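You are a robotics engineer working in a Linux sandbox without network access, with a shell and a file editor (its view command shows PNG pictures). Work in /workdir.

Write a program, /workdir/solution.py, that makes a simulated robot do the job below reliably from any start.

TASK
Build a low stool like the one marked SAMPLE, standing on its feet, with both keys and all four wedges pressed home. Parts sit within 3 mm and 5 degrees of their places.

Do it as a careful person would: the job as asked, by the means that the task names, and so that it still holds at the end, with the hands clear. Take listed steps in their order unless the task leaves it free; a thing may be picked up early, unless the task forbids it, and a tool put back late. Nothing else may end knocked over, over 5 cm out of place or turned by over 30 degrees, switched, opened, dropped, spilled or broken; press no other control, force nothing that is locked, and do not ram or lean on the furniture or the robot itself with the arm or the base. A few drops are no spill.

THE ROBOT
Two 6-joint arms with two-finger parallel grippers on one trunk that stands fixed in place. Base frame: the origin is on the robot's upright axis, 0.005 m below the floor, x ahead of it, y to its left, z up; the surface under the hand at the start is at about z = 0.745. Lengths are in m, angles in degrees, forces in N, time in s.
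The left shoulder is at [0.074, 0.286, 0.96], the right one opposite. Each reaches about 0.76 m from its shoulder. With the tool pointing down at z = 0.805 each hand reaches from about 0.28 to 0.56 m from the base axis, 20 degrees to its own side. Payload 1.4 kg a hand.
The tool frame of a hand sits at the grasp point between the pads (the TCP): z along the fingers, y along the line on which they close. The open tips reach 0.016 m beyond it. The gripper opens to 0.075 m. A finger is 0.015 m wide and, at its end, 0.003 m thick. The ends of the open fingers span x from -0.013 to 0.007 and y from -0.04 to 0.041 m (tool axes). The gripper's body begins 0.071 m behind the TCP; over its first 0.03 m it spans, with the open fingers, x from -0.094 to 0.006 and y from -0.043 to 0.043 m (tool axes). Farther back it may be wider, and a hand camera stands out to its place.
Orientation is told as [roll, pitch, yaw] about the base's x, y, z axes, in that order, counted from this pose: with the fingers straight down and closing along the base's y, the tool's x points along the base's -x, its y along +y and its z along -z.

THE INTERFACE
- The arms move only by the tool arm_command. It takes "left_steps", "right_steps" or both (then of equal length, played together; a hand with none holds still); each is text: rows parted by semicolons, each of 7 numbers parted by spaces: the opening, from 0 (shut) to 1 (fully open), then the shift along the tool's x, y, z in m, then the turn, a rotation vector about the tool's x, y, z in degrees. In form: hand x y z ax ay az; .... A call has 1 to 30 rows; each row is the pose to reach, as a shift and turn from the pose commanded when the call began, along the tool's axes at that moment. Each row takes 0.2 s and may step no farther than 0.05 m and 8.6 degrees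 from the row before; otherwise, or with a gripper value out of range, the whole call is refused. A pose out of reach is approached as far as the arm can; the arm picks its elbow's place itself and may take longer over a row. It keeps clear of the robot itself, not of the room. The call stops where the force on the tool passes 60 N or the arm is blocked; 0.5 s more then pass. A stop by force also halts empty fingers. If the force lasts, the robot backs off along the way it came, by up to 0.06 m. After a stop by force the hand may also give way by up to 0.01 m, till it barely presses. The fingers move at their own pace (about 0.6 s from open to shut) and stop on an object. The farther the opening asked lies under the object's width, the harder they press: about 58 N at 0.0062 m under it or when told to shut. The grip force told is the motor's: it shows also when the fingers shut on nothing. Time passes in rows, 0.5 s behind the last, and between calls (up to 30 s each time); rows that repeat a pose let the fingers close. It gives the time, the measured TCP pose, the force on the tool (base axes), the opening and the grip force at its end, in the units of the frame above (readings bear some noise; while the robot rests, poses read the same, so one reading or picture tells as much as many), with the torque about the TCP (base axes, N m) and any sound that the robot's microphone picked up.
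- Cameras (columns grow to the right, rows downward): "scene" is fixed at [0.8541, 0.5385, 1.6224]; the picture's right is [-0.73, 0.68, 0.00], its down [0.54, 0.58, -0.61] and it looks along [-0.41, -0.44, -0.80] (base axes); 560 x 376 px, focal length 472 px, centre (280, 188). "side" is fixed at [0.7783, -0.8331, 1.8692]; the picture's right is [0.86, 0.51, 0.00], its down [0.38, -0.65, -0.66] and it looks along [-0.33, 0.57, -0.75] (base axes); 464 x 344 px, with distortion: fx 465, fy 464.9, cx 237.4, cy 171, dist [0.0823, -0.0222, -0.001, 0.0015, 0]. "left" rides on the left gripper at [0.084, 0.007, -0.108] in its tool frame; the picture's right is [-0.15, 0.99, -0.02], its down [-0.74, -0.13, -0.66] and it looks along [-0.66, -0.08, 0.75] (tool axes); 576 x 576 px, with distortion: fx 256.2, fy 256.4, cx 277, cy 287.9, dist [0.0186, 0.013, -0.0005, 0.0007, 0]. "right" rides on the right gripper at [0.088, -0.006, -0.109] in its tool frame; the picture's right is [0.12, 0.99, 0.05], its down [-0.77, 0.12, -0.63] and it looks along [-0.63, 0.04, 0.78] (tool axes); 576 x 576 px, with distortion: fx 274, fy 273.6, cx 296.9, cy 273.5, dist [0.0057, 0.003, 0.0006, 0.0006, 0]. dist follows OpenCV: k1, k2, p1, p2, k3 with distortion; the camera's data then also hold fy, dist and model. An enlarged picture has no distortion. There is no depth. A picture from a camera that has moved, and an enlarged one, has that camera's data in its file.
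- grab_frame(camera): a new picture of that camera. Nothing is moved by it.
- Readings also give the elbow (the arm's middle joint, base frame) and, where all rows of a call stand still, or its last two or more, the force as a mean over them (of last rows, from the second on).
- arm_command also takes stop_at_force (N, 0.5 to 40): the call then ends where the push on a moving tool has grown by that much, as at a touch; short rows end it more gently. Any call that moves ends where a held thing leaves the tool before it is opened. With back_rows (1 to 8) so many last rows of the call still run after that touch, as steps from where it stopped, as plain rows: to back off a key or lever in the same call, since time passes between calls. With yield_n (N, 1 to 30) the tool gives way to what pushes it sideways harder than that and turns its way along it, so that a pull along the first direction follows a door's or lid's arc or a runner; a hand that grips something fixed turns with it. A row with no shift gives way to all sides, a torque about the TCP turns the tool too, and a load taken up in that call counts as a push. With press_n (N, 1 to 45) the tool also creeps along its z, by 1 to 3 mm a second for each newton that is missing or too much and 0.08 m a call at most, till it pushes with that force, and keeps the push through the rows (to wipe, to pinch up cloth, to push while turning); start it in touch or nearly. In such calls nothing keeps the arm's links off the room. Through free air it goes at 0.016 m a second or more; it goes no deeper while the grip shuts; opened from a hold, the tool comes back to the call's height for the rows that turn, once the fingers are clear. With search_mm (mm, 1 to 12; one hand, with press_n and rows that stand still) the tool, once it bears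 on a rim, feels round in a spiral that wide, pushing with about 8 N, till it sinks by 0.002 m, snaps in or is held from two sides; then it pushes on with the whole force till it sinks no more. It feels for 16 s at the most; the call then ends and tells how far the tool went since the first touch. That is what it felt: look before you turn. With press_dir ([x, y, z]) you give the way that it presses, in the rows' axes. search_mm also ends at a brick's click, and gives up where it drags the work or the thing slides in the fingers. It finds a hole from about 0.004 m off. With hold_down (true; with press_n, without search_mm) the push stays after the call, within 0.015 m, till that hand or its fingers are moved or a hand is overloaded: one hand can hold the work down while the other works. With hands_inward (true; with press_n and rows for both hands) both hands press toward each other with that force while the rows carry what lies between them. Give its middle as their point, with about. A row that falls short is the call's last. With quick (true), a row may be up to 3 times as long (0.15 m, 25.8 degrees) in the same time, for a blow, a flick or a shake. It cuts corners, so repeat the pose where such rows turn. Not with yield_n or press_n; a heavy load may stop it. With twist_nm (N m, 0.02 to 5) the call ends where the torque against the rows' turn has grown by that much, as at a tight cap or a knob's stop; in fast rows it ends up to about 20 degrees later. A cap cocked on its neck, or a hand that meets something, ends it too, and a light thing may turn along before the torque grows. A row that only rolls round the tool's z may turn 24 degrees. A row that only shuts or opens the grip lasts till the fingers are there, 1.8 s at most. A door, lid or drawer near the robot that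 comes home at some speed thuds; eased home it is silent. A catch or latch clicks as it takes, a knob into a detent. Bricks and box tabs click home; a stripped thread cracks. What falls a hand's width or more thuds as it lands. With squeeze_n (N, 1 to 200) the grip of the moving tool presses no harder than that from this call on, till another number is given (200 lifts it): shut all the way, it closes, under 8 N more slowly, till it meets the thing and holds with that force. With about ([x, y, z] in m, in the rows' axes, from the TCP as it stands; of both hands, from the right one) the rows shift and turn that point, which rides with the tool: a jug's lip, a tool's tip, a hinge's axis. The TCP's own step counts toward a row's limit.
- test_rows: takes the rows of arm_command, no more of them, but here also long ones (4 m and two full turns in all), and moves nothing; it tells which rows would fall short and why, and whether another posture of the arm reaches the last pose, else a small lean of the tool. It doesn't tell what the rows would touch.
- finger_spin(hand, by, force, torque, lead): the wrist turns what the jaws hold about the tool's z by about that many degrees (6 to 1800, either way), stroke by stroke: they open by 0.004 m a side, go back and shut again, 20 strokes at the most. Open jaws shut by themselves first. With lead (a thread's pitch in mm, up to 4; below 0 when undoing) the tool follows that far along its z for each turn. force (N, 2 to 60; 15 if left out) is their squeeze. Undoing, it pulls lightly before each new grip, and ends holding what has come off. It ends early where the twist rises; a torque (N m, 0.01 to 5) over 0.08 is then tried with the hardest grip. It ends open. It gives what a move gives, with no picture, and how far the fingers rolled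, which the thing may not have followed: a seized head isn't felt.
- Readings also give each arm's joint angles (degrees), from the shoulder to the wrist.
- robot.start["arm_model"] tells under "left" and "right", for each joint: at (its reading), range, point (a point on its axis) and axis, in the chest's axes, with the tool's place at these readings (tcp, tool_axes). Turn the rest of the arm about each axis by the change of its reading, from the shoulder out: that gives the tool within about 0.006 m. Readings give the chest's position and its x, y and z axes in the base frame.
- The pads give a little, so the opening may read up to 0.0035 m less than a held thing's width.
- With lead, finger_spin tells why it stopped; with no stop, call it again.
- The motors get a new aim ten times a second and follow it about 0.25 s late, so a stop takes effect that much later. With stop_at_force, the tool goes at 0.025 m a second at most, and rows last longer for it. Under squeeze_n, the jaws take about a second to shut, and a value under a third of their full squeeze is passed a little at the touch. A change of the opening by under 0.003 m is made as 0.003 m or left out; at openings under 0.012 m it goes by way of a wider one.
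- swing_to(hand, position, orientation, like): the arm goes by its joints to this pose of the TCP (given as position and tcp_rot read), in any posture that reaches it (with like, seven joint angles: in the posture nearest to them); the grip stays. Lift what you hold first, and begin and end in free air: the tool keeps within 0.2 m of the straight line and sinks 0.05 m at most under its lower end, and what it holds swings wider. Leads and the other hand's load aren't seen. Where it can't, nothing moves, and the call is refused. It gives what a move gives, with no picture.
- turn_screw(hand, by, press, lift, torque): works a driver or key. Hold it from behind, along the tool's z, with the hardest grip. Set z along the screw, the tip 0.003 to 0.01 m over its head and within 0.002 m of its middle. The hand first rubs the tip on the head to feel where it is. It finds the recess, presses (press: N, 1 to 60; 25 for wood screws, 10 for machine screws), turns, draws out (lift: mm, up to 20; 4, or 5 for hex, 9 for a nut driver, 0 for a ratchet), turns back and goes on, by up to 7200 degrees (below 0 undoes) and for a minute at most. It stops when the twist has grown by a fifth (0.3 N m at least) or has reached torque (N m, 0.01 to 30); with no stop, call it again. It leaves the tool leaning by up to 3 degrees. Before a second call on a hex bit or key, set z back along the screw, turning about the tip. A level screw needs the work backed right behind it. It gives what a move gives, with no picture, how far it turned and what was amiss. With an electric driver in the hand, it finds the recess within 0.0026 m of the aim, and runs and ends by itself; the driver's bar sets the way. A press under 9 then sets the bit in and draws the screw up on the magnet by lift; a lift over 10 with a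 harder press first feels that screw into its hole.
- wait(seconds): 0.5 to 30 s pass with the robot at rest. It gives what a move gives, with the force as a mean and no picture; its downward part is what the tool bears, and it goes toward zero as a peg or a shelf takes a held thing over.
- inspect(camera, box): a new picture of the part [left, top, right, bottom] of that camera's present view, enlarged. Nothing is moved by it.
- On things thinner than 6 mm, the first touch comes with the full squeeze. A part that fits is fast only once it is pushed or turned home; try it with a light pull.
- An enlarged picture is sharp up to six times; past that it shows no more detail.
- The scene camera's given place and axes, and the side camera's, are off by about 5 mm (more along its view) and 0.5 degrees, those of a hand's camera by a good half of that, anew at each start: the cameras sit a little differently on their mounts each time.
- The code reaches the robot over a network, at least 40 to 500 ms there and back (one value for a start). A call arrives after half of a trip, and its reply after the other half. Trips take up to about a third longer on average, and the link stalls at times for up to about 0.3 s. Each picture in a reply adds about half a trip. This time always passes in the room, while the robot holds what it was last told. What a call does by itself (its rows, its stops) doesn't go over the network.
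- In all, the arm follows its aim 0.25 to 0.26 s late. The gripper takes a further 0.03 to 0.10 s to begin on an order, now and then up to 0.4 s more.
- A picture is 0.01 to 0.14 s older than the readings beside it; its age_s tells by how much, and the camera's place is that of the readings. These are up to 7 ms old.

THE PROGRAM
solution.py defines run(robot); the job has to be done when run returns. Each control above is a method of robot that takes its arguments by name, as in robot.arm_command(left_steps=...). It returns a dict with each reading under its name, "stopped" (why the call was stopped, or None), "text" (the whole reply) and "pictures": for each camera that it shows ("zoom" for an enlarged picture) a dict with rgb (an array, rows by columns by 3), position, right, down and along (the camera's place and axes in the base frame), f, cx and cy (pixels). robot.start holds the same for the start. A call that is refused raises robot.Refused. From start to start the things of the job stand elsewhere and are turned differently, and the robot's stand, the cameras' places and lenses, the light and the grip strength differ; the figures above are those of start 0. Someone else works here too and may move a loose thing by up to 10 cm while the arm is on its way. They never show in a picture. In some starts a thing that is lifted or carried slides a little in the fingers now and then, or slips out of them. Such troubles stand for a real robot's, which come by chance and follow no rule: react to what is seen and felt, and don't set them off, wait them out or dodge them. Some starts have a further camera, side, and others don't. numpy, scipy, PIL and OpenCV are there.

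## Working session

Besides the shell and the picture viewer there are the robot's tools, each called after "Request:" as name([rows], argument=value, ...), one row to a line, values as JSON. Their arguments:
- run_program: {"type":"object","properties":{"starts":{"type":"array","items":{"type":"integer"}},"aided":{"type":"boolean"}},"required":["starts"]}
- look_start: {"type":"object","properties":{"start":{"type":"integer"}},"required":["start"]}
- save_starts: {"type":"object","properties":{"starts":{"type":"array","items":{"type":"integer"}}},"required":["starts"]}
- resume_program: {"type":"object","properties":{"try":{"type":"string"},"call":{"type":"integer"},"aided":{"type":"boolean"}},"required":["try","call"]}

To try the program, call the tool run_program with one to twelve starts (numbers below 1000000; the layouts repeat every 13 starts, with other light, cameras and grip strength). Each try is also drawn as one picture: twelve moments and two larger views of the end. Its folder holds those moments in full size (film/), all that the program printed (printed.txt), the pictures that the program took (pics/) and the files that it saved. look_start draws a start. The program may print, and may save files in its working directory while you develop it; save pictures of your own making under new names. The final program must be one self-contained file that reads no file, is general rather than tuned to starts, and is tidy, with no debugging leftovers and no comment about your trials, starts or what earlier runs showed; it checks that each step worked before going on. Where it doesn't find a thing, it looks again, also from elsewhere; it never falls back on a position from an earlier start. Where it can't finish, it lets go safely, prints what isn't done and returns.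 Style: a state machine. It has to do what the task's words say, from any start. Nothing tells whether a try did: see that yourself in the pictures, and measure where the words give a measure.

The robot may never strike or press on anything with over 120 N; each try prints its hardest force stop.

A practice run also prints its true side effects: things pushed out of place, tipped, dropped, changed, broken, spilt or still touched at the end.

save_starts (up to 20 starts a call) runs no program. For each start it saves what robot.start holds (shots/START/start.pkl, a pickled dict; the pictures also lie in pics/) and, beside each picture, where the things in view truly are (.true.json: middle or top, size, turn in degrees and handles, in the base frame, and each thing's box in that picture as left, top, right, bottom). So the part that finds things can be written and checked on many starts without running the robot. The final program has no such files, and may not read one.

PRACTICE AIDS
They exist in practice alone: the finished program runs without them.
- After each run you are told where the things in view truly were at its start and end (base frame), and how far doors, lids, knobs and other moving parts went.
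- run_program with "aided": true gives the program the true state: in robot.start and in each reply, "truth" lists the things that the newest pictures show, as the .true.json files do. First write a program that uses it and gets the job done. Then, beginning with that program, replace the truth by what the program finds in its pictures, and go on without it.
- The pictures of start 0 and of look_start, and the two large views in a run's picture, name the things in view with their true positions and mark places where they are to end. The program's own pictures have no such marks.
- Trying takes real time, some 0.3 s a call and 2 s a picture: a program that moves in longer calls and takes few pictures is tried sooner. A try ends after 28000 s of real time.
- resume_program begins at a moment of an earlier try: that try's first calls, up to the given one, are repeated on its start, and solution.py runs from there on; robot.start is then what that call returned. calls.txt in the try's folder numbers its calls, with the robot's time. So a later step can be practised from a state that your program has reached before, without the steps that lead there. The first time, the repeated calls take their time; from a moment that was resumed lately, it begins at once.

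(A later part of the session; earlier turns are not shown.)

```bash
cd /workdir && ls && wc -l src/*.py && cat src/j_job.py
```

```text
D.json
__pycache__
a.pkl
all_scene.png
b.pkl
c.pkl
ed.py
exp
fitdims.py
k0.py
lint.py
looks.py
m.png
m2.png
mk.sh
mkd.sh
mkx.sh
mont.py
o1.txt
o2.txt
off.py
p1.py
p2.py
p3.py
pics
runs
shots
solution.py
src
src_v1
src_v2
start0
t1.py
t10.py
t11.py
t12.py
t13.py
t14.py
t15.py
t16.py
t17.py
t18.py
t2.py
t20.py
t21.py
t22.py
t23.py
t24.py
t25.py
t26.py
t27.py
t28.py
t3.py
t30.py
t4.py
t5.py
t6.py
t7.py
t8.py
t9.py
tr.py
    93 src/a_base.py
   122 src/b_shape.py
   101 src/c_parts.py
   438 src/d_vision.py
   256 src/e_arm.py
   287 src/f_rig.py
   256 src/g_find.py
   463 src/h_plan.py
   238 src/i_skill.py
   667 src/j_job.py
  2921 total


# ----------------------------------------------------------------------------
# The job
# ----------------------------------------------------------------------------

# Where the left hand looks round, as x, y, z, yaw and tilt; the right one mirrors it.
TOUR = ((0.38, 0.2, 0.96, 0, 0), (0.38, 0.2, 0.96, 100, -20), (0.3, 0.2, 0.96, 40, 45), (0.3, 0.2, 0.96, -80, 45),
        (0.46, 0.2, 0.96, -120, -20))
# For keys and wedges: how far the hole's rim lies above their place, and the axis along which they fit closely.
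HOLES = {"key": (33.4, Y), "wedge": (14, X)}


# How many states may pass without progress; a setback counts as several.
PATIENCE, SETBACK = 70, 4


class Job:
    """A state machine: each state is a method that returns the next one."""

    def __init__(self, robot):
        self.rig = Rig(robot)
        self.scene = self.rig.scene
        self.finder = Finder(self.rig)
        self.hands = Hands(self.rig)
        self.parts, self.slots = self.finder.parts, make_slots()
        self.planner, self.suspect, self.lost = None, None, {}
        self.surveyed = self.sited = self.levelled = self.threaded = False
        self.closings = self.progress = self.stalled = 0

    def run(self, state):
        while state:
            if DEBUG: DEBUG.state(self, state)
            try:
                state = state()
            except (Setback, self.rig.robot.Refused) as setback:
                print("Setback in %s: %s" % (state.__name__, setback))
                if DEBUG: DEBUG.setback(self, setback)
                state, self.suspect = self.recover, getattr(setback, "thing", None)
                self.stalled += SETBACK
            progress = sum(bool(slot.part) + slot.snapped for slot in self.slots) + self.sited + self.threaded
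            self.progress, self.stalled = (progress, 0) if progress > self.progress else (self.progress, self.stalled + 1)
            if state and self.stalled > PATIENCE:
                return self.give_up()

    def next_step(self):
        """Check the work so far and choose what to do."""
        if not self.surveyed:
            return self.survey
        self.take_stock()
        slots, slot, arm = self.slots, self.next_slot(), self.carrier()
        if self.finder.missing():
            return self.search
        if not self.sited:
            return self.choose_site
        if arm:
            fitting = {"end": self.set_end, "stretcher": self.fit_stretcher, "key": self.start_pin, "wedge": self.start_pin,
                       "board": self.lay_board}
            usable = arm.load.kind == slot.kind and arm.fumbles < 3 and self.planner.is_passable(arm, self.way(slot))
            return fitting.get(slot.kind, self.park) if usable else self.park
        if slot in slots[:2] or self.planner.unready(self.layout()):
            return self.clear_site
        if slots[2].part and not self.threaded:
            if self.planner.holder.load is None:
                return self.hold_first_end
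            if slots[3].part and not self.levelled:
                return self.level_stretcher
            if slots[4].part:
                return self.thread_second_end
        if self.proud_pins():
            return self.drive_pin
        if self.threaded and self.frame_is_open():
            return self.close_frame
        return self.fetch_part if slot else self.inspect_stool

    # -- where things are and belong -----------------------------------------

    def layout(self):
        return {part: part.world() for part in self.parts}

    def next_slot(self):
        return next((slot for slot in self.slots if slot.part is None), None)

    def slot_of(self, part):
        return next((slot for slot in self.slots if slot.part is part), None)

    def carrier(self):
        """The arm that holds a part which isn't built in yet."""
        return next((arm for arm in self.rig.arms.values() if arm.load and not self.slot_of(arm.load)), None)

    def home(self, slot, host=None):
        """A slot's pose at the site or, more closely, on the part that fills another slot."""
        scale = self.scene.scale
        return (self.planner.site if host is None else host.part.world() @ inv(host.home(scale))) @ slot.home(scale)

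    def seat(self, slot):
        return self.home(slot, slot.host)

    def way(self, slot):
        return self.seat(slot) @ inv(slot.home(self.scene.scale)) @ slot.way(self.scene.scale)

    def upright(self, slot, x=0.0, height=0.0):
        """A slot's pose at the site, shifted along the stool and upward."""
        return self.home(slot) @ self.hands.mm(x, 0, height)

    @staticmethod
    def offset(part, T):
        """Where a part is against a pose, in that pose's axes."""
        return (inv(T) @ part.world())[:3, 3]

    # -- taking stock --------------------------------------------------------

    def survey(self):
        """Find all things with the fixed cameras, then let each hand look round and learn where it truly is."""
        rig, hands, finder = self.rig, self.hands, self.finder
        for arm in rig.arms.values():
            hands.rest(arm, 0)
        views = [rig.picture(name) for name in (*rig.fixed_cameras, *HANDS)]
        for view in views[:len(rig.fixed_cameras)]:
            finder.find(view)
        hands.compare(views)
        for view in views:
            finder.find(view)
        for arm in rig.arms.values():
            for x, y, z, yaw, tilt in TOUR:
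                rig.travel(arm, tool_pose((x, y * arm.side, z), yaw * arm.side, tilt))
                view = rig.picture(arm.hand)
                hands.compare([view])
                finder.find(view)
            hands.rest(arm)
        self.surveyed = True
        return self.next_step

    def take_stock(self):
        """See with the fixed cameras whether the larger things are where they were."""
        def gone(report):
            return [node for node, (share, weight) in report.items() if share < 0.3 and weight > 15]

        views = [self.rig.picture(name) for name in self.rig.fixed_cameras]
        shifted_things = gone(self.hands.compare(views))
        if shifted_things:
            for node in gone(self.hands.compare(views, [node for node in shifted_things if self.rig.bench in node.chain()], 30)):
                self.lose(node)

    def lose(self, part):
        """Mark a part as missing, unless a hand or the closed frame has it."""
        fast = [arm.load for arm in self.rig.arms.values()] + list(self.hands.towed) + [slot.part for slot in self.slots[:5] if self.threaded]
        if part in self.parts and part.shape and part not in fast:
            if DEBUG: print('!! lost',part.kind,'[%d]'%self.rig.robot.n)
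            self.lost[part] = part.parent, part.world()
            self.finder.show(part, False)

    def refile(self, part, parent, last):
        """A part that is found again stays in its slot only if it is about where it was."""
        T = min((part.world() @ flip for flip in FLIPS), key=lambda twin: angle_between(twin, last))
        slot, stayed = self.slot_of(part), distance(T, last) < 0.012 and angle_between(T, last) < 15
        if DEBUG: print('!! found',part.kind,'moved %.0f turned %.0f'%(1000*distance(T,last),angle_between(T,last)),'up',T[2,:3]*100,'low %.0f'%(1000*(heights(self.scene.solid(part,T[None]))[0]-self.rig.floor())),'[%d]'%self.rig.robot.n)
        if slot and (stayed or len(self.scene.family(part)) > 1):
            part.parent, part.T = parent, inv(parent.world()) @ T
        elif slot:
            slot.part, slot.pushes, slot.snapped = None, 0, False
            self.hands.towed = {foot: end for foot, end in self.hands.towed.items() if end is not part}

    def search(self):
        """Look for a missing thing with all cameras, then from nearer: where it was, where wood shows, and anywhere."""
        rig, hands, finder = self.rig, self.hands, self.finder
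        thing = next(node for node in finder.missing() if node.parent not in finder.missing())
        shape = SHAPES[thing.kind]
        for arm in rig.free_arms():
            hands.rest(arm)
        views = [rig.picture(name) for name in (*rig.fixed_cameras, *HANDS)]
        hands.compare(views)
        for view in views:
            finder.find(view)
        strays = sorted((stray for view in views for stray in finder.stray_wood(view, thing.kind)), key=lambda stray: -stray[0])
        spots = [point for _, point in strays] + [np.r_[rig.random.uniform((0.3, -0.5), (0.7, 0.6)), rig.floor()]]
        if thing in self.lost:
            last = apply(thing.world(), shape.middle * self.scene.scale)
            spots = sorted(spots, key=lambda point: np.linalg.norm(point - last))
            spots.insert(int(np.linalg.norm(spots[0] - last) < 0.12 and not self.slot_of(thing)), last)
        if DEBUG: print('  spots',np.array(spots)*1000)
        for _ in range(3):
            if thing.shape or not spots:
                break
            self.search_near(thing, spots[0], 0.08 + 2 * shape.radius)
            spots = [point for point in spots if np.linalg.norm(point - spots[0]) > 0.05]
        for part in [part for part in self.lost if part.shape]:
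            self.refile(part, *self.lost.pop(part))
        if thing.shape is None:
            raise Setback("the %s can't be found" % thing.kind)
        return self.next_step

    def search_near(self, thing, point, span):
        outlines, views = {}, []
        for views in self.hands.look_round(point, span):
            self.hands.compare(views)
            self.finder.find(views[0])
            if thing.shape:
                return
            outlines.update({tuple(view.camera.world()[:3, 3].round(1)): view.frozen() for view in views})
        if thing in self.parts and views:
            self.finder.find_fallen(thing, list(outlines.values()), views, point)
            if thing.shape:
                self.hands.compare(views, [thing])

    # -- setbacks ------------------------------------------------------------

    def recover(self):
        """Get the hands clear of the work and find out what they still hold."""
        rig, hands = self.rig, self.hands
        self.levelled = False
        for arm in rig.arms.values():
            rig.relax(arm)
            part = arm.load
            if part and arm.width < arm.gripped - 0.004:
                hands.let_slip(arm)
                self.lose(part)
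            elif part is None and rig.room(arm, [arm.joints()], arm.width, rig.things())[0] >= 0.015:
                continue
            if arm.load is None:
                hands.withdraw(arm)
            else:
                hands.back_out(arm)
        self.lose(self.suspect)
        return self.next_step

    def park(self):
        """Set a load down that can't be used as it is held."""
        arm = self.carrier()
        part = arm.load
        self.hands.shed(arm, self.planner.parking(arm))
        self.lose(part)
        return self.next_step

    def give_up(self):
        """Let go of everything safely and tell what isn't done."""
        def let_go(arm):
            if arm is self.carrier():
                self.park()
            elif arm.load:
                self.leave_end(arm)

        for step, arm in itertools.product((self.rig.relax, let_go, let_go, self.hands.rest), self.rig.arms.values()):
            try:
                step(arm)
            except (Setback, self.rig.robot.Refused) as setback:
                print("Setback in letting go: %s" % setback)
        self.report()

    def report(self):
        faults = ["a %s isn't in its place" % slot.kind for slot in self.slots if slot.part is None]
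        faults += ["a %s isn't pressed home" % slot.kind for slot in self.proud_pins()]
        faults += ["the %s can't be found" % node.kind for node in self.finder.missing()]
        if not self.threaded or max(self.gaps()) > 0.003:
            faults.append("the ends aren't home on the stretcher")
        print("Not done: %s." % "; ".join(faults) if faults else "Done: the stool is built.")

    # -- bringing parts ------------------------------------------------------

    def choose_site(self):
        rig = self.rig
        if self.planner is None:
            edge = self.finder.near_edge([rig.picture(name) for name in rig.fixed_cameras])
            self.planner = Planner(rig, self.parts, self.slots, edge)
        if self.planner.choose_site() is None:
            raise Setback("there is no place to build the stool")
        self.sited = True
        return self.clear_site

    def clear_site(self):
        """Move one part off the site or one foot onto it."""
        feet = self.slots[:2]
        move = self.planner.next_move(self.layout(), {slot.part: slot for slot in feet if slot.part})
        if move is None:
            if not self.slots[2].part:
                self.sited, feet[0].part, feet[1].part = False, None, None
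            raise Setback("the site can't be cleared")
        part, slot, plan = move
        self.hands.move(part, plan)
        if slot and distance(part.world(), plan.way[-1]) < 0.008:
            slot.part = part
        return self.next_step

    def supply(self, slot):
        return self.planner.supply(slot.kind, [part for part in self.parts if not self.slot_of(part)])

    def fetch_part(self):
        """Fetch a part that can go straight into the next slot."""
        rig, planner, slot = self.rig, self.planner, self.next_slot()
        wary = rig.partner(planner.builder) if planner.holder.load else []
        for part in self.supply(slot):
            plan = planner.choose(slot.kind, part.world(), self.way(slot), planner.arms_for(slot.kind), rig.things([part]), wary)
            if plan:
                self.hands.fetch(part, plan)
                return self.next_step
        return self.shift_part

    def shift_part(self):
        """No part can go straight into the next slot: move one toward a place from which it can."""
        planner, slot = self.planner, self.next_slot()
        if slot is self.slots[3] and planner.holder.load:
            self.leave_end(planner.holder)
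        for part in self.supply(slot):
            plan = planner.aside(part, self.layout(), [slot]) or planner.tug(part, self.layout())
            if plan:
                self.hands.move(part, plan)
                return self.next_step if planner.delivery(part, part.world(), slot, self.layout()) else self.shift_part
< truncated lines 382-451 >
...h, mouth)),
                                    holder: (held, holder.yielding(push, mouth))}, 0.002)
                    rig.relax(arm, holder)
                else:
                    hands.bring(arm, goal, step=0.003)
                hands.watch([arm, holder], [arm.load, host])
                left = self.offset(arm.load, home(0))[0] * 1000 / scale
                if DEBUG: print('   thread',force,self.offset(arm.load, home(0))*1000,np.degrees(rotvec(inv(home(0))@arm.load.world())),arm.force,holder.force)
                if left < depth:
                    return
                if left > 53.5:
                    break
        raise Setback("the stretcher doesn't go into an end")

    def fit_stretcher(self):
        hands, arm, holder = self.hands, self.planner.builder, self.planner.holder
        end, stretcher = holder.load, arm.load

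        def home(out, height=0):
            return end.world() @ hands.mm(95 + out, 0, 32 + height)

        mouth = (end.world() @ hands.mm(10, 0, 54))[:3, 3]
        hands.carry(arm, home(SPARE + 10, 10))
        hands.watch([holder], [end], mouth, 0.2)
        self.thread(home, end, mouth, 2)
        self.rig.relax(arm)
        sagging = hands.mm(0, 0, 54) @ pose(R=rot(Y, 2)) @ hands.mm(95, 0, -22)
        hands.release(arm, end, sagging, (1, 1.5, 2), (0.5, 1.3, 1.2))
        self.slots[3].part, self.levelled = stretcher, False
        hands.withdraw(arm, 0.06)
        hands.unsettle(end, 1)
        hands.watch([arm, holder], [stretcher], hands.middle(stretcher), 0.3)
        return self.next_step

    def level_stretcher(self):
        """The holder leans the first end back till the stretcher's free tip is a little above its final height."""
        hands, slots, holder = self.hands, self.slots, self.planner.holder
        end, stretcher = slots[2].part, slots[3].part
        for _ in range(4):
            level, tip = self.upright(slots[3], -SPARE, 3), hands.mm(141, 0, 22)
            point = (level @ tip)[:3, 3]
            self.rig.settle(holder, level @ inv(end.T @ stretcher.T), 0.002, point)
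            self.scene.loosen(stretcher, 0.3, 0.3)
            hands.watch([holder], [stretcher], point, 0.25)
            miss = (stretcher.world() @ tip)[:3, 3] - point
            if DEBUG: print('   tip miss',miss*1000)
            if -0.002 < miss[2] < 0.004 and np.linalg.norm(miss) < 0.006:
                self.levelled = True
                return self.next_step
        raise Setback("the stretcher can't be held level")

    def thread_second_end(self):
        """Slide the second end, with its foot, over the stretcher's tip."""
        hands, arm, stretcher = self.hands, self.planner.builder, self.slots[3].part

        def home(out):
            T = stretcher.world()
            x, y, _ = (T @ hands.mm(95, 0, 0))[:3, 3]
            return flat_pose(x, y, 0, yaw_of(T)) @ hands.mm(out, 0, 0) @ pose((T @ hands.mm(141, 0, -31.5))[2, 3] * Z)

        if arm.load is None:
            self.take_end(self.slots[4], -24)
        self.thread(home, stretcher, (stretcher.world() @ hands.mm(141, 0, 22))[:3, 3], 46)
        self.threaded, arm.way_out = True, None
        return self.close_frame

    def gaps(self):
        """How far each end stands off the stretcher's shoulder."""
        return [np.sign(slot.place[0]) * (inv(self.home(slot, self.slots[3])) @ slot.part.world() @ self.hands.mm(0, 0, 54))[0, 3]
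                for slot in (self.slots[2], self.slots[4])]

    def frame_is_open(self):
        """Whether an end is still held, or stands so far off that it would be in its key's way."""
        unkeyed = [gap for gap, key in zip(self.gaps(), self.slots[5:7]) if key.part is None]
        return bool(self.hands.towed) or (self.closings < 4 and max(unkeyed, default=0) > 0.0018)

    def close_frame(self):
        """Both hands push the ends home on the stretcher and let go."""
        hands, planner, slots, scale = self.hands, self.planner, self.slots, self.scene.scale
        ends, stretcher = {planner.holder: slots[2], planner.builder: slots[4]}, slots[3].part
        for arm, slot in ends.items():
            if arm.load is None:
                self.take_end(slot, 0)
        self.squeeze(1.5, 2, 0.004)
        for force in (4, 8, 14)[min(self.closings, 2):]:
            self.squeeze(0, force, 0.001)
            self.squeeze(-1, 0, 0.001)
            hands.watch(ends, [arm.load for arm in ends])
            if DEBUG: print('   gaps',np.array(self.gaps())*1000)
            if sum(self.gaps()) < 0.003:
                break
        self.closings, hands.towed = self.closings + 1, {}
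        self.scene.loosen(planner.stool, (4, 4, 0), (0, 0, 2))
        for arm, slot in ends.items():
            hands.release(arm, planner.stool, slot.home(scale), (2, 0.4, 0.1), (0.2, 1.2, 0.8))
            self.scene.reset(slot.host.part, planner.stool, slot.host.home(scale), (2, 0.6, 0.01), (0.01, 0.01, 1))
        self.scene.reset(stretcher, planner.stool, slots[3].home(scale), (0.01, 0.01, 0.3), (0.5, 0.2, 0.01))
        for arm in ends:
            hands.withdraw(arm)
        hands.watch(ends, [slot.part for slot in slots[2:5]], hands.middle(stretcher), 0.35)
        if DEBUG: print('   gaps',np.array(self.gaps())*1000)
        return self.next_step

    def squeeze(self, height, force, step):
        """Push both ends against the stretcher's shoulders, their feet a little ahead."""
        hands, planner, goals = self.hands, self.planner, {}
        for arm, slot, side in ((planner.holder, self.slots[2], 1), (planner.builder, self.slots[4], -1)):
            mortise = self.upright(slot, 0, 54 + height)
            T = mortise @ pose(R=rot(Y, -side)) @ hands.mm(0, 0, -54)
            goals[arm] = hands.tool_for(arm, T), arm.yielding(side * force * mortise[:3, 0], mortise[:3, 3])
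        self.rig.glide_both(goals, step)
        if DEBUG: print('   closed',[a.force for a in goals],[np.degrees(rotvec(inv(planner.site)@a.load.world())) for a in goals])

    # -- keys, boards and wedges ---------------------------------------------

    def jolt(self):
        """Allow that the stool has slid on the bench and that its joints have worked."""
        self.hands.unsettle(self.planner.stool, 1.5)
        for slot in self.slots:
            if slot.part and slot.kind != "stretcher":
                self.scene.loosen(slot.part, (0.4, 0.15, 0.1), (0.1, 0.3, 0.2))

    def start_pin(self):
        """Start a key or wedge in its hole: tilted, one edge of its tip dips in and is slid against the wall."""
        rig, hands, planner = self.rig, self.hands, self.planner
        slot, arm = self.next_slot(), self.carrier()
        (rim, tight), host = HOLES[slot.kind], slot.host.part

        def at(height, aside=0.0, tilt=0.0):
            gap = np.sign(slot.lean) * self.gaps()[int(slot.lean > 0)] / 2
            return self.seat(slot) @ pose(gap * X) @ hands.mm(*height * Z + aside * tight) @ pose(R=rot(np.cross(Z, tight), tilt))

        def has_room(T, slack=0.0):
            tool = hands.tool_for(arm, T)
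            return arm.leeway(tool) > 1 and rig.room(arm, [inverse(arm.hand, tool)], arm.gripped + slack, rig.things())[0] > 0.001

        pin, mouth = arm.load, at(rim)[:3, 3]
        hands.carry(arm, at(rim + 16) @ hands.mm(6 * np.sign(slot.lean), 0, 0), [host])
        tilts = [next((side * tilt for tilt in (11, 8, 5) if has_room(at(rim - 5, 0, side * tilt))), 2 * side) for side in (1, -1)]
        for tilt in sorted(tilts, key=abs, reverse=True) * 3:
            side = np.sign(tilt)
            self.jolt()
            hands.line_up(arm, lambda: at(rim + 5, -2.5 * side, tilt), [host], mouth)
            if DEBUG: print('   lined up',tilt,self.offset(pin, at(rim))*1000,arm.force)
            wall = 2 * side * planner.site[:3, :3] @ tight
            steps = ((-2.5, -2.5, 0 * Z), (-2, 0.5, wall - Z), (-0.7, 0.5, wall - Z), (-6, 0.5, wall - 2 * Z))
            hands.bring(arm, *[at(rim + height, aside * side, tilt) for height, aside, _ in steps], step=0.001,
                        forces=[force for _, _, force in steps])
            if DEBUG: print('   slid',self.offset(pin, at(rim))*1000,arm.force)
            hands.bring(arm, at(rim - 8), step=0.005, forces=[-4 * Z])
            if DEBUG: print('   straight',self.offset(pin, at(rim))*1000,arm.force)
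            rig.relax(arm)
            self.jolt()
            hands.unsettle(pin, 0.5)
            hands.watch([arm], [host, pin], mouth)
            if DEBUG: print('   seen',self.offset(pin, at(rim))*1000,arm.force)
            if self.offset(pin, at(rim))[2] < -0.003:
                break
        else:
            raise Setback("the %s doesn't go into its hole" % slot.kind)
        deepest = min(itertools.takewhile(lambda height: has_room(at(height - 1), 0.008), range(27, -1, -3)), default=27)
        if deepest:
            rig.sink(arm, mouth, hands.tool_for(arm, at(deepest))[2, 3], 10)
            rig.relax(arm)
        else:
            self.drive(arm, slot, pin, arm.tool.T[2, 3])
        hands.release(arm, planner.stool, inv(planner.site) @ pin.world(), (1, 0.5, 1.5), (1.5, 2, 1), 0.01)
        slot.part = pin
        hands.withdraw(arm, 0.03)
        self.jolt()
        hands.examine(arm, pin)
        if DEBUG: print('   pin',self.offset(pin, self.seat(slot))*1000,np.degrees(rotvec(inv(self.seat(slot))@pin.world())))
        return self.next_step

    def drive(self, arm, slot, pin, level):
        """Press a key just past its place, or a wedge till it snaps; the tool bears on it from a level on."""
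        rig, point = self.rig, self.hands.middle(pin)
        proud = self.offset(pin, self.seat(slot))[2]
        if DEBUG: print('   proud %.1f'%(proud*1000))
        if slot.kind == "key":
            beyond = 0.0012 if arm.load or proud < 0.005 else -0.001
            level = rig.sink(arm, point, level - proud - beyond, 9 + 6 * max(slot.pushes - 1, 0))
        else:
            level = rig.sink(arm, point, level - proud, 6)
            slot.snapped = rig.press(arm, point, (15, 25, 33, 40, 46, 52))
        slot.pushes += 1
        rig.relax(arm)
        return level

    def drive_pin(self):
        """Press on the head of a key or wedge that stands proud, with the shut fingertips."""
        rig, hands, planner = self.rig, self.hands, self.planner
        slot = self.proud_pins()[0]
        pin, length = slot.part, SHAPES[slot.kind].high[2] * self.scene.scale

        def under_head(height):
            return pose(apply(pin.world(), length * Z) + (height - length) * Z, planner.site[:3, :3])

        depth = self.offset(pin, self.seat(slot))[2] + 0.001
        plan = planner.poke(slot.kind, np.array([under_head(h) for h in (0.02, 0, -depth)]), rig.things([pin]))
        if plan is None:
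            raise Setback("the %s's head can't be reached" % slot.kind)
        if DEBUG: DEBUG.plan(pin, plan)
        arm, error = plan.arm, 0.0
        hands.make_room(arm)
        arm.grip = 0.0
        rig.travel(arm, under_head(0.02) @ plan.grasp)
        hands.watch([arm], [pin])
        while slot in self.proud_pins():
            if slot.pushes > 6:
                raise Setback("the %s doesn't go home" % slot.kind)
            rig.glide(arm, under_head(0.004) @ plan.grasp)
            rig.settle(arm, under_head(0.004) @ plan.grasp, 0.0012)
            touching = (under_head(0) @ plan.grasp)[2, 3] + error
            level = self.drive(arm, slot, pin, touching)
            pin.T = pin.T @ pose(min(level - touching, 0) * Z)
            self.scene.loosen(pin, (0.5, 0.2, 2), (0.5, 1.5, 0.5))
            rig.glide(arm, under_head(0.025) @ plan.grasp)
            self.jolt()
            hands.examine(arm, pin)
            error = level - (under_head(0) @ plan.grasp)[2, 3]
            if DEBUG: print('   pin',self.offset(pin, self.seat(slot))*1000,np.degrees(rotvec(inv(self.seat(slot))@pin.world())),'error %.1f'%(1000*error))
        hands.withdraw(arm, 0.02)
        return self.next_step

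    def proud_pins(self):
        """The slots whose key or wedge isn't home yet."""
        def is_proud(slot):
            height = self.offset(slot.part, self.seat(slot))[2]
            return height > 0.0 if slot.kind == "key" else not slot.snapped and (slot.pushes < 2 or height > 0.0006)

        return [slot for slot in self.slots if slot.kind in PINS and slot.part and is_proud(slot)]

    def lay_board(self):
        hands, planner, scale = self.hands, self.planner, self.scene.scale
        slot, arm = self.next_slot(), self.carrier()
        board, ends = arm.load, [self.slots[index].part for index in (2, 4)]

        def home(height=0):
            a, b = ((end.world() @ hands.mm(0, slot.place[1], 110 + height))[:3, 3] for end in ends)
            return flat_pose(*(a + b) / 2, math.degrees(math.atan2(*(b - a)[1::-1])))

        def proud():
            return max((inv(home()) @ board.world() @ hands.mm(x, 0, 0))[2, 3] for x in (-95, 95))

        hands.carry(arm, home(38), ends)
        for _ in range(4):
            hands.line_up(arm, lambda: home(26), ends, [(home(20) @ hands.mm(x, 0, 0))[:3, 3] for x in (-95, 95)])
            hands.bring(arm, home(10), step=0.003)
            self.jolt()
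            hands.unsettle(board, 1.5)
            hands.watch([arm], [board])
            if DEBUG: print('   board',self.offset(board, home())*1000,proud()*1000,arm.force)
            if proud() < 0.016 * scale:
                break
        else:
            raise Setback("the board doesn't go over its tenons")
        hands.bring(arm, home(-3), step=0.003)
        if DEBUG: print('   board',self.offset(board, home())*1000,proud()*1000,arm.force)
        self.rig.relax(arm)
        hands.release(arm, planner.stool, slot.home(scale), (0.5, 0.5, 1.5), (0.5, 1, 0.3), 0.009)
        slot.part = board
        hands.withdraw(arm)
        self.jolt()
        hands.watch([arm], [board], home()[:3, 3], 0.3)
        if DEBUG: print('   board',self.offset(board, home())*1000,proud()*1000,arm.force)
        return self.next_step

    def inspect_stool(self):
        """Look closely at both ends of the stool; whatever stands proud is pressed again."""
        hands = self.hands
        self.jolt()
        for slot in self.slots[5:]:
            self.scene.loosen(slot.part, (0.3, 0.2, 1), 0.5)
        for key in self.slots[5:7]:
            for views in hands.look_round((self.seat(key) @ hands.mm(0, 0, 50))[:3, 3], 0.18, 2):
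                report = hands.compare(views, [key.part])
                for slot in self.slots[5:]:
                    if is_amiss(report, slot.part):
                        if DEBUG: print('!! amiss',slot.kind,report[slot.part])
        if DEBUG: DEBUG.final(self)
        if self.proud_pins():
            return self.next_step
        for arm in self.rig.arms.values():
            hands.rest(arm)
        return self.report


def run(robot):
    job = Job(robot)
    job.run(job.survey)
```

```bash
cd /workdir && sed -n 275,355p src/j_job.py; cat src/i_skill.py
```

```text
            if not self.slots[2].part:
                self.sited, feet[0].part, feet[1].part = False, None, None
            raise Setback("the site can't be cleared")
        part, slot, plan = move
        self.hands.move(part, plan)
        if slot and distance(part.world(), plan.way[-1]) < 0.008:
            slot.part = part
        return self.next_step

    def supply(self, slot):
        return self.planner.supply(slot.kind, [part for part in self.parts if not self.slot_of(part)])

    def fetch_part(self):
        """Fetch a part that can go straight into the next slot."""
        rig, planner, slot = self.rig, self.planner, self.next_slot()
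        wary = rig.partner(planner.builder) if planner.holder.load else []
        for part in self.supply(slot):
            plan = planner.choose(slot.kind, part.world(), self.way(slot), planner.arms_for(slot.kind), rig.things([part]), wary)
            if plan:
                self.hands.fetch(part, plan)
                return self.next_step
        return self.shift_part

    def shift_part(self):
        """No part can go straight into the next slot: move one toward a place from which it can."""
        planner, slot = self.planner, self.next_slot()
        if slot is self.slots[3] and planner.holder.load:
            self.leave_end(planner.holder)
        for part in self.supply(slot):
            plan = planner.aside(part, self.layout(), [slot]) or planner.tug(part, self.layout())
            if plan:
                self.hands.move(part, plan)
                return self.next_step if planner.delivery(part, part.world(), slot, self.layout()) else self.shift_part
        raise Setback("no %s can be brought to its place" % slot.kind)

    # -- the frame -----------------------------------------------------------

    def set_end(self):
        """Lower an end into its foot. The builder keeps hold of the second one, if it has it by its faces."""
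        hands, slot, arm = self.hands, self.next_slot(), self.carrier()
        end, foot = arm.load, slot.host.part

        def home(height=0):
            return self.seat(slot) @ hands.mm(0, 0, height)

        hands.carry(arm, home(38), [foot])
        for _ in range(3):
            hands.line_up(arm, lambda: home(22), [foot], home()[:3, 3])
            hands.bring(arm, home(10), step=0.003)
            if self.offset(end, home())[2] < 0.0135:
                hands.bring(arm, home(1.5), step=0.005)
                hands.unsettle(foot, 1)
                hands.watch([arm], [end, foot])
                if self.offset(end, home())[2] < 0.006:
                    break
        else:
            raise Setback("the end doesn't go into its foot")
        slot.part, hands.towed[foot], arm.way_out = end, end, None
        if slot is self.slots[2] or abs(end.T[1, 0]) < 0.5:
            self.leave_end(arm)
        return self.next_step

    def leave_end(self, arm):
        """Let an end down in its foot and let go of it; a stretcher in it alone is first leant on the bench."""
        hands, end = self.hands, arm.load
        foot = self.slot_of(end).host.part
        lean = 14 * (len(self.scene.family(end)) > 1 and not self.threaded)
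        hands.bring(arm, foot.world() @ hands.mm(21, 0, 0) @ pose(R=rot(Y, lean)) @ hands.mm(-21, 0, 23), step=0.003)
        hands.release(arm, foot, hands.mm(0, 0, 24), (0.3, 0.3, 0.1), (0.2, 1.2, 0.3))
        hands.towed.pop(foot, None)
        hands.unsettle(foot, 1.5)
        hands.withdraw(arm)
        hands.watch([arm], [end])

    def take_end(self, slot, shift):
        """Take a standing end by its faces, so that it can be brought to its slot shifted by some millimetres."""
        end = slot.part
        plan = self.planner.hold(slot, end.world(), shift, self.rig.things([end]))
        if plan is None:
            raise Setback("an end can't be held")
        self.hands.take(end, plan)


# ----------------------------------------------------------------------------
# Handling parts
# ----------------------------------------------------------------------------

HOVER = 0.045


def is_amiss(report, node):
    """Whether a fit's report says that a thing doesn't show where it should."""
    share, weight = report.get(node, (1, 0))
    return (share * weight + 3) / (weight + 3) < 0.5


class Hands:
    """Taking, carrying and releasing parts, with a look before and after each."""

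    def __init__(self, rig):
        self.rig, self.scene = rig, rig.scene
        self.towed = {}

    def mm(self, x, y, z):
        """A shift in the stool's millimetres."""
        return pose(np.array([x, y, z]) * self.scene.scale / 1000)

    def middle(self, node):
        return apply(node.world(), node.shape.middle * self.scene.scale)

    # -- looking -------------------------------------------------------------

    def unsettle(self, node, millimetres):
        """Allow that a thing has slid in the fingers, or on what it stands on."""
        holder = next((arm for arm in self.rig.arms.values() if arm.load is node), None)
        if holder:
            self.scene.loosen(node, millimetres * np.array([1, 0.05, 1]), millimetres * np.array([0.1, 1.4, 0.1]), holder.tool.T)
        else:
            self.scene.loosen(node, millimetres * np.array([1, 1, 0]), millimetres * np.array([0, 0, 0.5]), WORLD)

    def follow(self):
        """A foot goes where the end that stands in it goes."""
        for foot, end in self.towed.items():
            T = end.world()
            self.scene.reset(foot, self.rig.bench, flat_pose(*T[:2, 3], 0, yaw_of(T)), (1, 1, 0), (0, 0, 1))

    def shove(self, node, millimetres):
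        """Allow that a thing, with all that it is built into, has been shifted well."""
        root = next(link for link in node.chain() if link.parent.parent is None)
        self.unsettle(root, millimetres)
        if root is not node:
            self.scene.loosen(node, 1.5, 1.5)

    def pictures(self, arms, point=None, span=0.15):
        """Views from some hands, and close ones round a point from all cameras that see it."""
        rig = self.rig
        views = [rig.picture(arm.hand) for arm in arms]
        if point is not None:
            views += [rig.picture(name, point, span) for name, camera in rig.cameras.items()
                      if distance(camera.world(), pose(point)) > 1.1 * span and rig.sees(name, point, span)]
        return views

    def compare(self, views, subjects=(), shift=6):
        """Fit the scene to some views, in which the subjects may have shifted by some millimetres."""
        self.follow()
        report = self.rig.fit(views, subjects, lambda node: self.shove(node, shift))
        if DEBUG: DEBUG.looked(self, views, report, subjects)
        return report

    def watch(self, arms, subjects=(), point=None, span=0.15, shift=6):
        """Look with some hands, and closely round a point; the subjects must show about where expected."""
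        report = self.compare(self.pictures(arms, point, span), subjects, shift)
        for node in subjects:
            if is_amiss(report, node):
                raise Setback("the %s isn't where it should be" % node.kind, node)
        return report

    def look_round(self, point, span, count=3):
        """Go to places from which the free hands see a point, the best one last, and yield the views at each."""
        for arm, T in self.rig.vantages(point, span, count)[::-1]:
            self.make_room(arm)
            arm.grip = 1.0
            self.rig.travel(arm, T)
            yield self.pictures([arm], point, span)

    def examine(self, arm, part, subjects=()):
        """Look at a part with one hand; at a small one also closely."""
        small = part.shape.radius < 0.05
        return self.watch([arm], [part, *subjects], self.middle(part) if small else None, 0.1)

    # -- moving --------------------------------------------------------------

    def rest(self, arm, turn=45):
        """Put an empty hand up and aside, looking toward the middle of the bench."""
        T = tool_pose((0.29, 0.34 * arm.side, 1.02), -turn * arm.side, 15)
        if distance(arm.tool.T, T) > 0.04 or angle_between(arm.tool.T, T) > 10:
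            self.rig.travel(arm, T)

    def make_room(self, arm):
        for other in self.rig.free_arms():
            if other is not arm:
                self.rest(other)

    @staticmethod
    def tool_for(arm, T):
        """The tool's pose that gives its load a pose."""
        return T @ inv(arm.load.T)

    def bring(self, arm, *poses, step=0.012, forces=()):
        """Take a load straight through some poses, its origin exerting a force at each."""
        leads = [arm.yielding(force, T[:3, 3]) for force, T in zip(forces, poses)]
        self.rig.glide(arm, *[self.tool_for(arm, T) for T in poses], step=step, leads=leads)

    def carry(self, arm, T, subjects=()):
        """Take a load through free air to a pose, and see how it sits in the fingers there."""
        self.rig.travel(arm, self.tool_for(arm, T))
        self.unsettle(arm.load, 0.4)
        self.examine(arm, arm.load, subjects)

    def line_up(self, arm, goal, subjects, mouths, helpers=()):
        """Bring a load before the mouths of its joints, as closely as looking again allows; the goal is a function."""
        mouths = np.atleast_2d(mouths)
        self.bring(arm, goal())
        self.unsettle(arm.load, 0.3)
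        self.watch([arm, *helpers], [arm.load, *subjects], mouths.mean(0), 0.12 + np.ptp(mouths, axis=0).max())
        self.rig.settle(arm, self.tool_for(arm, goal()), 0.0014, mouths)
        arm.way_out = arm.tool.T

    # -- taking and releasing ------------------------------------------------

    def take(self, part, plan):
        """Come down on a part and shut the fingers on it."""
        rig, arm = self.rig, plan.arm

        def target(height):
            return lifted(part.world() @ plan.flip @ plan.grasp, height)

        if DEBUG: DEBUG.plan(part, plan)
        self.make_room(arm)
        arm.grip = plan.opening / FULL_OPENING
        rig.travel(arm, target(HOVER))
        if part.parent is rig.bench:
            self.unsettle(part, 5)
        if part not in self.watch([arm], [part]):
            raise Setback("the %s is out of sight" % part.kind, part)
        rig.glide(arm, target(0.014))
        self.watch([arm], [part])
        arm.trim(0.5)
        rig.glide(arm, target(0), step=0.006)
        rig.settle(arm, target(0), 0.002, tries=3)
        rig.set_grip(arm, 0, 5)
        if abs(arm.width + 0.0007 - plan.width) > 0.0025:
            rig.set_grip(arm, plan.opening)
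            raise Setback("the fingers didn't shut squarely on the %s" % part.kind, part)
        self.attach(part, plan)

    def attach(self, part, plan):
        """The pads square and centre the part that they hold."""
        arm = plan.arm
        T = inv(arm.tool.T) @ part.world() @ plan.flip
        axis = np.abs(T[1, :3]).argmax()
        R = turned(np.cross(T[:3, axis] * np.sign(T[1, axis]), Y)) @ T[:3, :3]
        pinched = apply(inv(T), PAD)
        pinched[axis] = apply(plan.grasp, PAD)[axis]
        self.scene.reset(part, arm.tool, pose(PAD - R @ pinched, R), (1.2, 0.5, 1.2), (0.4, 2, 0.4), arm.tool.T)
        arm.load, arm.gripped, arm.source, arm.fumbles = part, plan.width, part.world(), 0
        arm.locate(arm.q)

    def fetch(self, part, plan):
        """Take a part and lift it clear."""
        self.take(part, plan)
        plan.arm.way_out = lifted(plan.arm.tool.T, HOVER)
        self.rig.glide(plan.arm, plan.arm.way_out)
        plan.arm.trim(0.7)
        self.examine(plan.arm, part)

    def back_out(self, arm):
        """After a setback, take a load out of the joint that it was going into, and see how it sits in the fingers."""
        arm.fumbles += 1
        if arm.way_out is not None:
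            way_out, arm.way_out = arm.way_out, None
            self.rig.glide(arm, way_out, step=0.005)
        part = arm.load
        if is_amiss(self.compare(self.pictures([arm], self.middle(part), 3 * part.shape.radius), [part], 15), part):
            arm.fumbles += 1

    def release(self, arm, parent, T, millimetres, degrees, slack=0.014):
        """Open the fingers; the part is then expected at a pose against a new parent."""
        part = arm.load
        self.rig.set_grip(arm, arm.gripped + slack)
        arm.load = arm.way_out = None
        self.scene.reset(part, parent, T, millimetres, degrees)
        arm.locate(arm.q)

    def let_slip(self, arm):
        """Open the fingers; the part is expected where it was taken from, if that is below, or else on the bench."""
        T = arm.load.world()
        below = np.linalg.norm((T - arm.source)[:2, 3]) < 0.015
        T = arm.source if below else lifted(T, self.rig.floor() - heights(self.scene.solid(arm.load, T[None]))[0])
        self.release(arm, self.rig.bench, inv(self.rig.bench.T) @ T, *ASKEW)

    def shed(self, arm, T):
        """Lower a load by feel toward a pose, however it hangs in the fingers, and let go."""
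        tool = self.tool_for(arm, T)
        self.rig.travel(arm, lifted(tool, 0.07))
        self.rig.sink(arm, tool[:3, 3], tool[2, 3], TOUCH)
        self.rig.relax(arm)
        self.let_slip(arm)
        self.withdraw(arm)

    def withdraw(self, arm, height=HOVER):
        """Raise an empty hand, on a slant where that gives it more room."""
        rig, T = self.rig, arm.tool.T
        obstacles = rig.things() + rig.partner(arm)

        def goal(slant):
            return shifted(T, height * (Z + slant * np.cross(T[:3, 1], Z)))

        def merit(slant):
            path = straight(arm, T, goal(slant), height / 6)
            gaps = [-1] if path is None else rig.room(arm, path, arm.width, obstacles)
            return min(gaps) + np.mean(gaps) - 0.002 * abs(slant)

        rig.glide(arm, goal(max((0, -0.4, 0.4, -0.9, 0.9), key=merit)))
        arm.trim(0.7)

    def move(self, part, plan):
        """Fetch a part and set it on the bench at the end of a plan's way."""
        rig, arm, T = self.rig, plan.arm, plan.way[-1]
        self.fetch(part, plan)
        level = lifted(T, -heights(self.scene.solid(part, T[None]))[0])
        self.carry(arm, lifted(rig.bench.T @ level, 0.04))
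        self.bring(arm, lifted(rig.bench.T @ level, 0.006))
        rig.settle(arm, self.tool_for(arm, lifted(rig.bench.T @ level, 0.006)), 0.002, tries=3)
        self.bring(arm, lifted(rig.bench.T @ level, -0.002), step=0.004)
        self.release(arm, rig.bench, level, 0.01, 0.01)
        self.unsettle(part, 3)
        self.withdraw(arm)
        self.watch([arm], [part])
```

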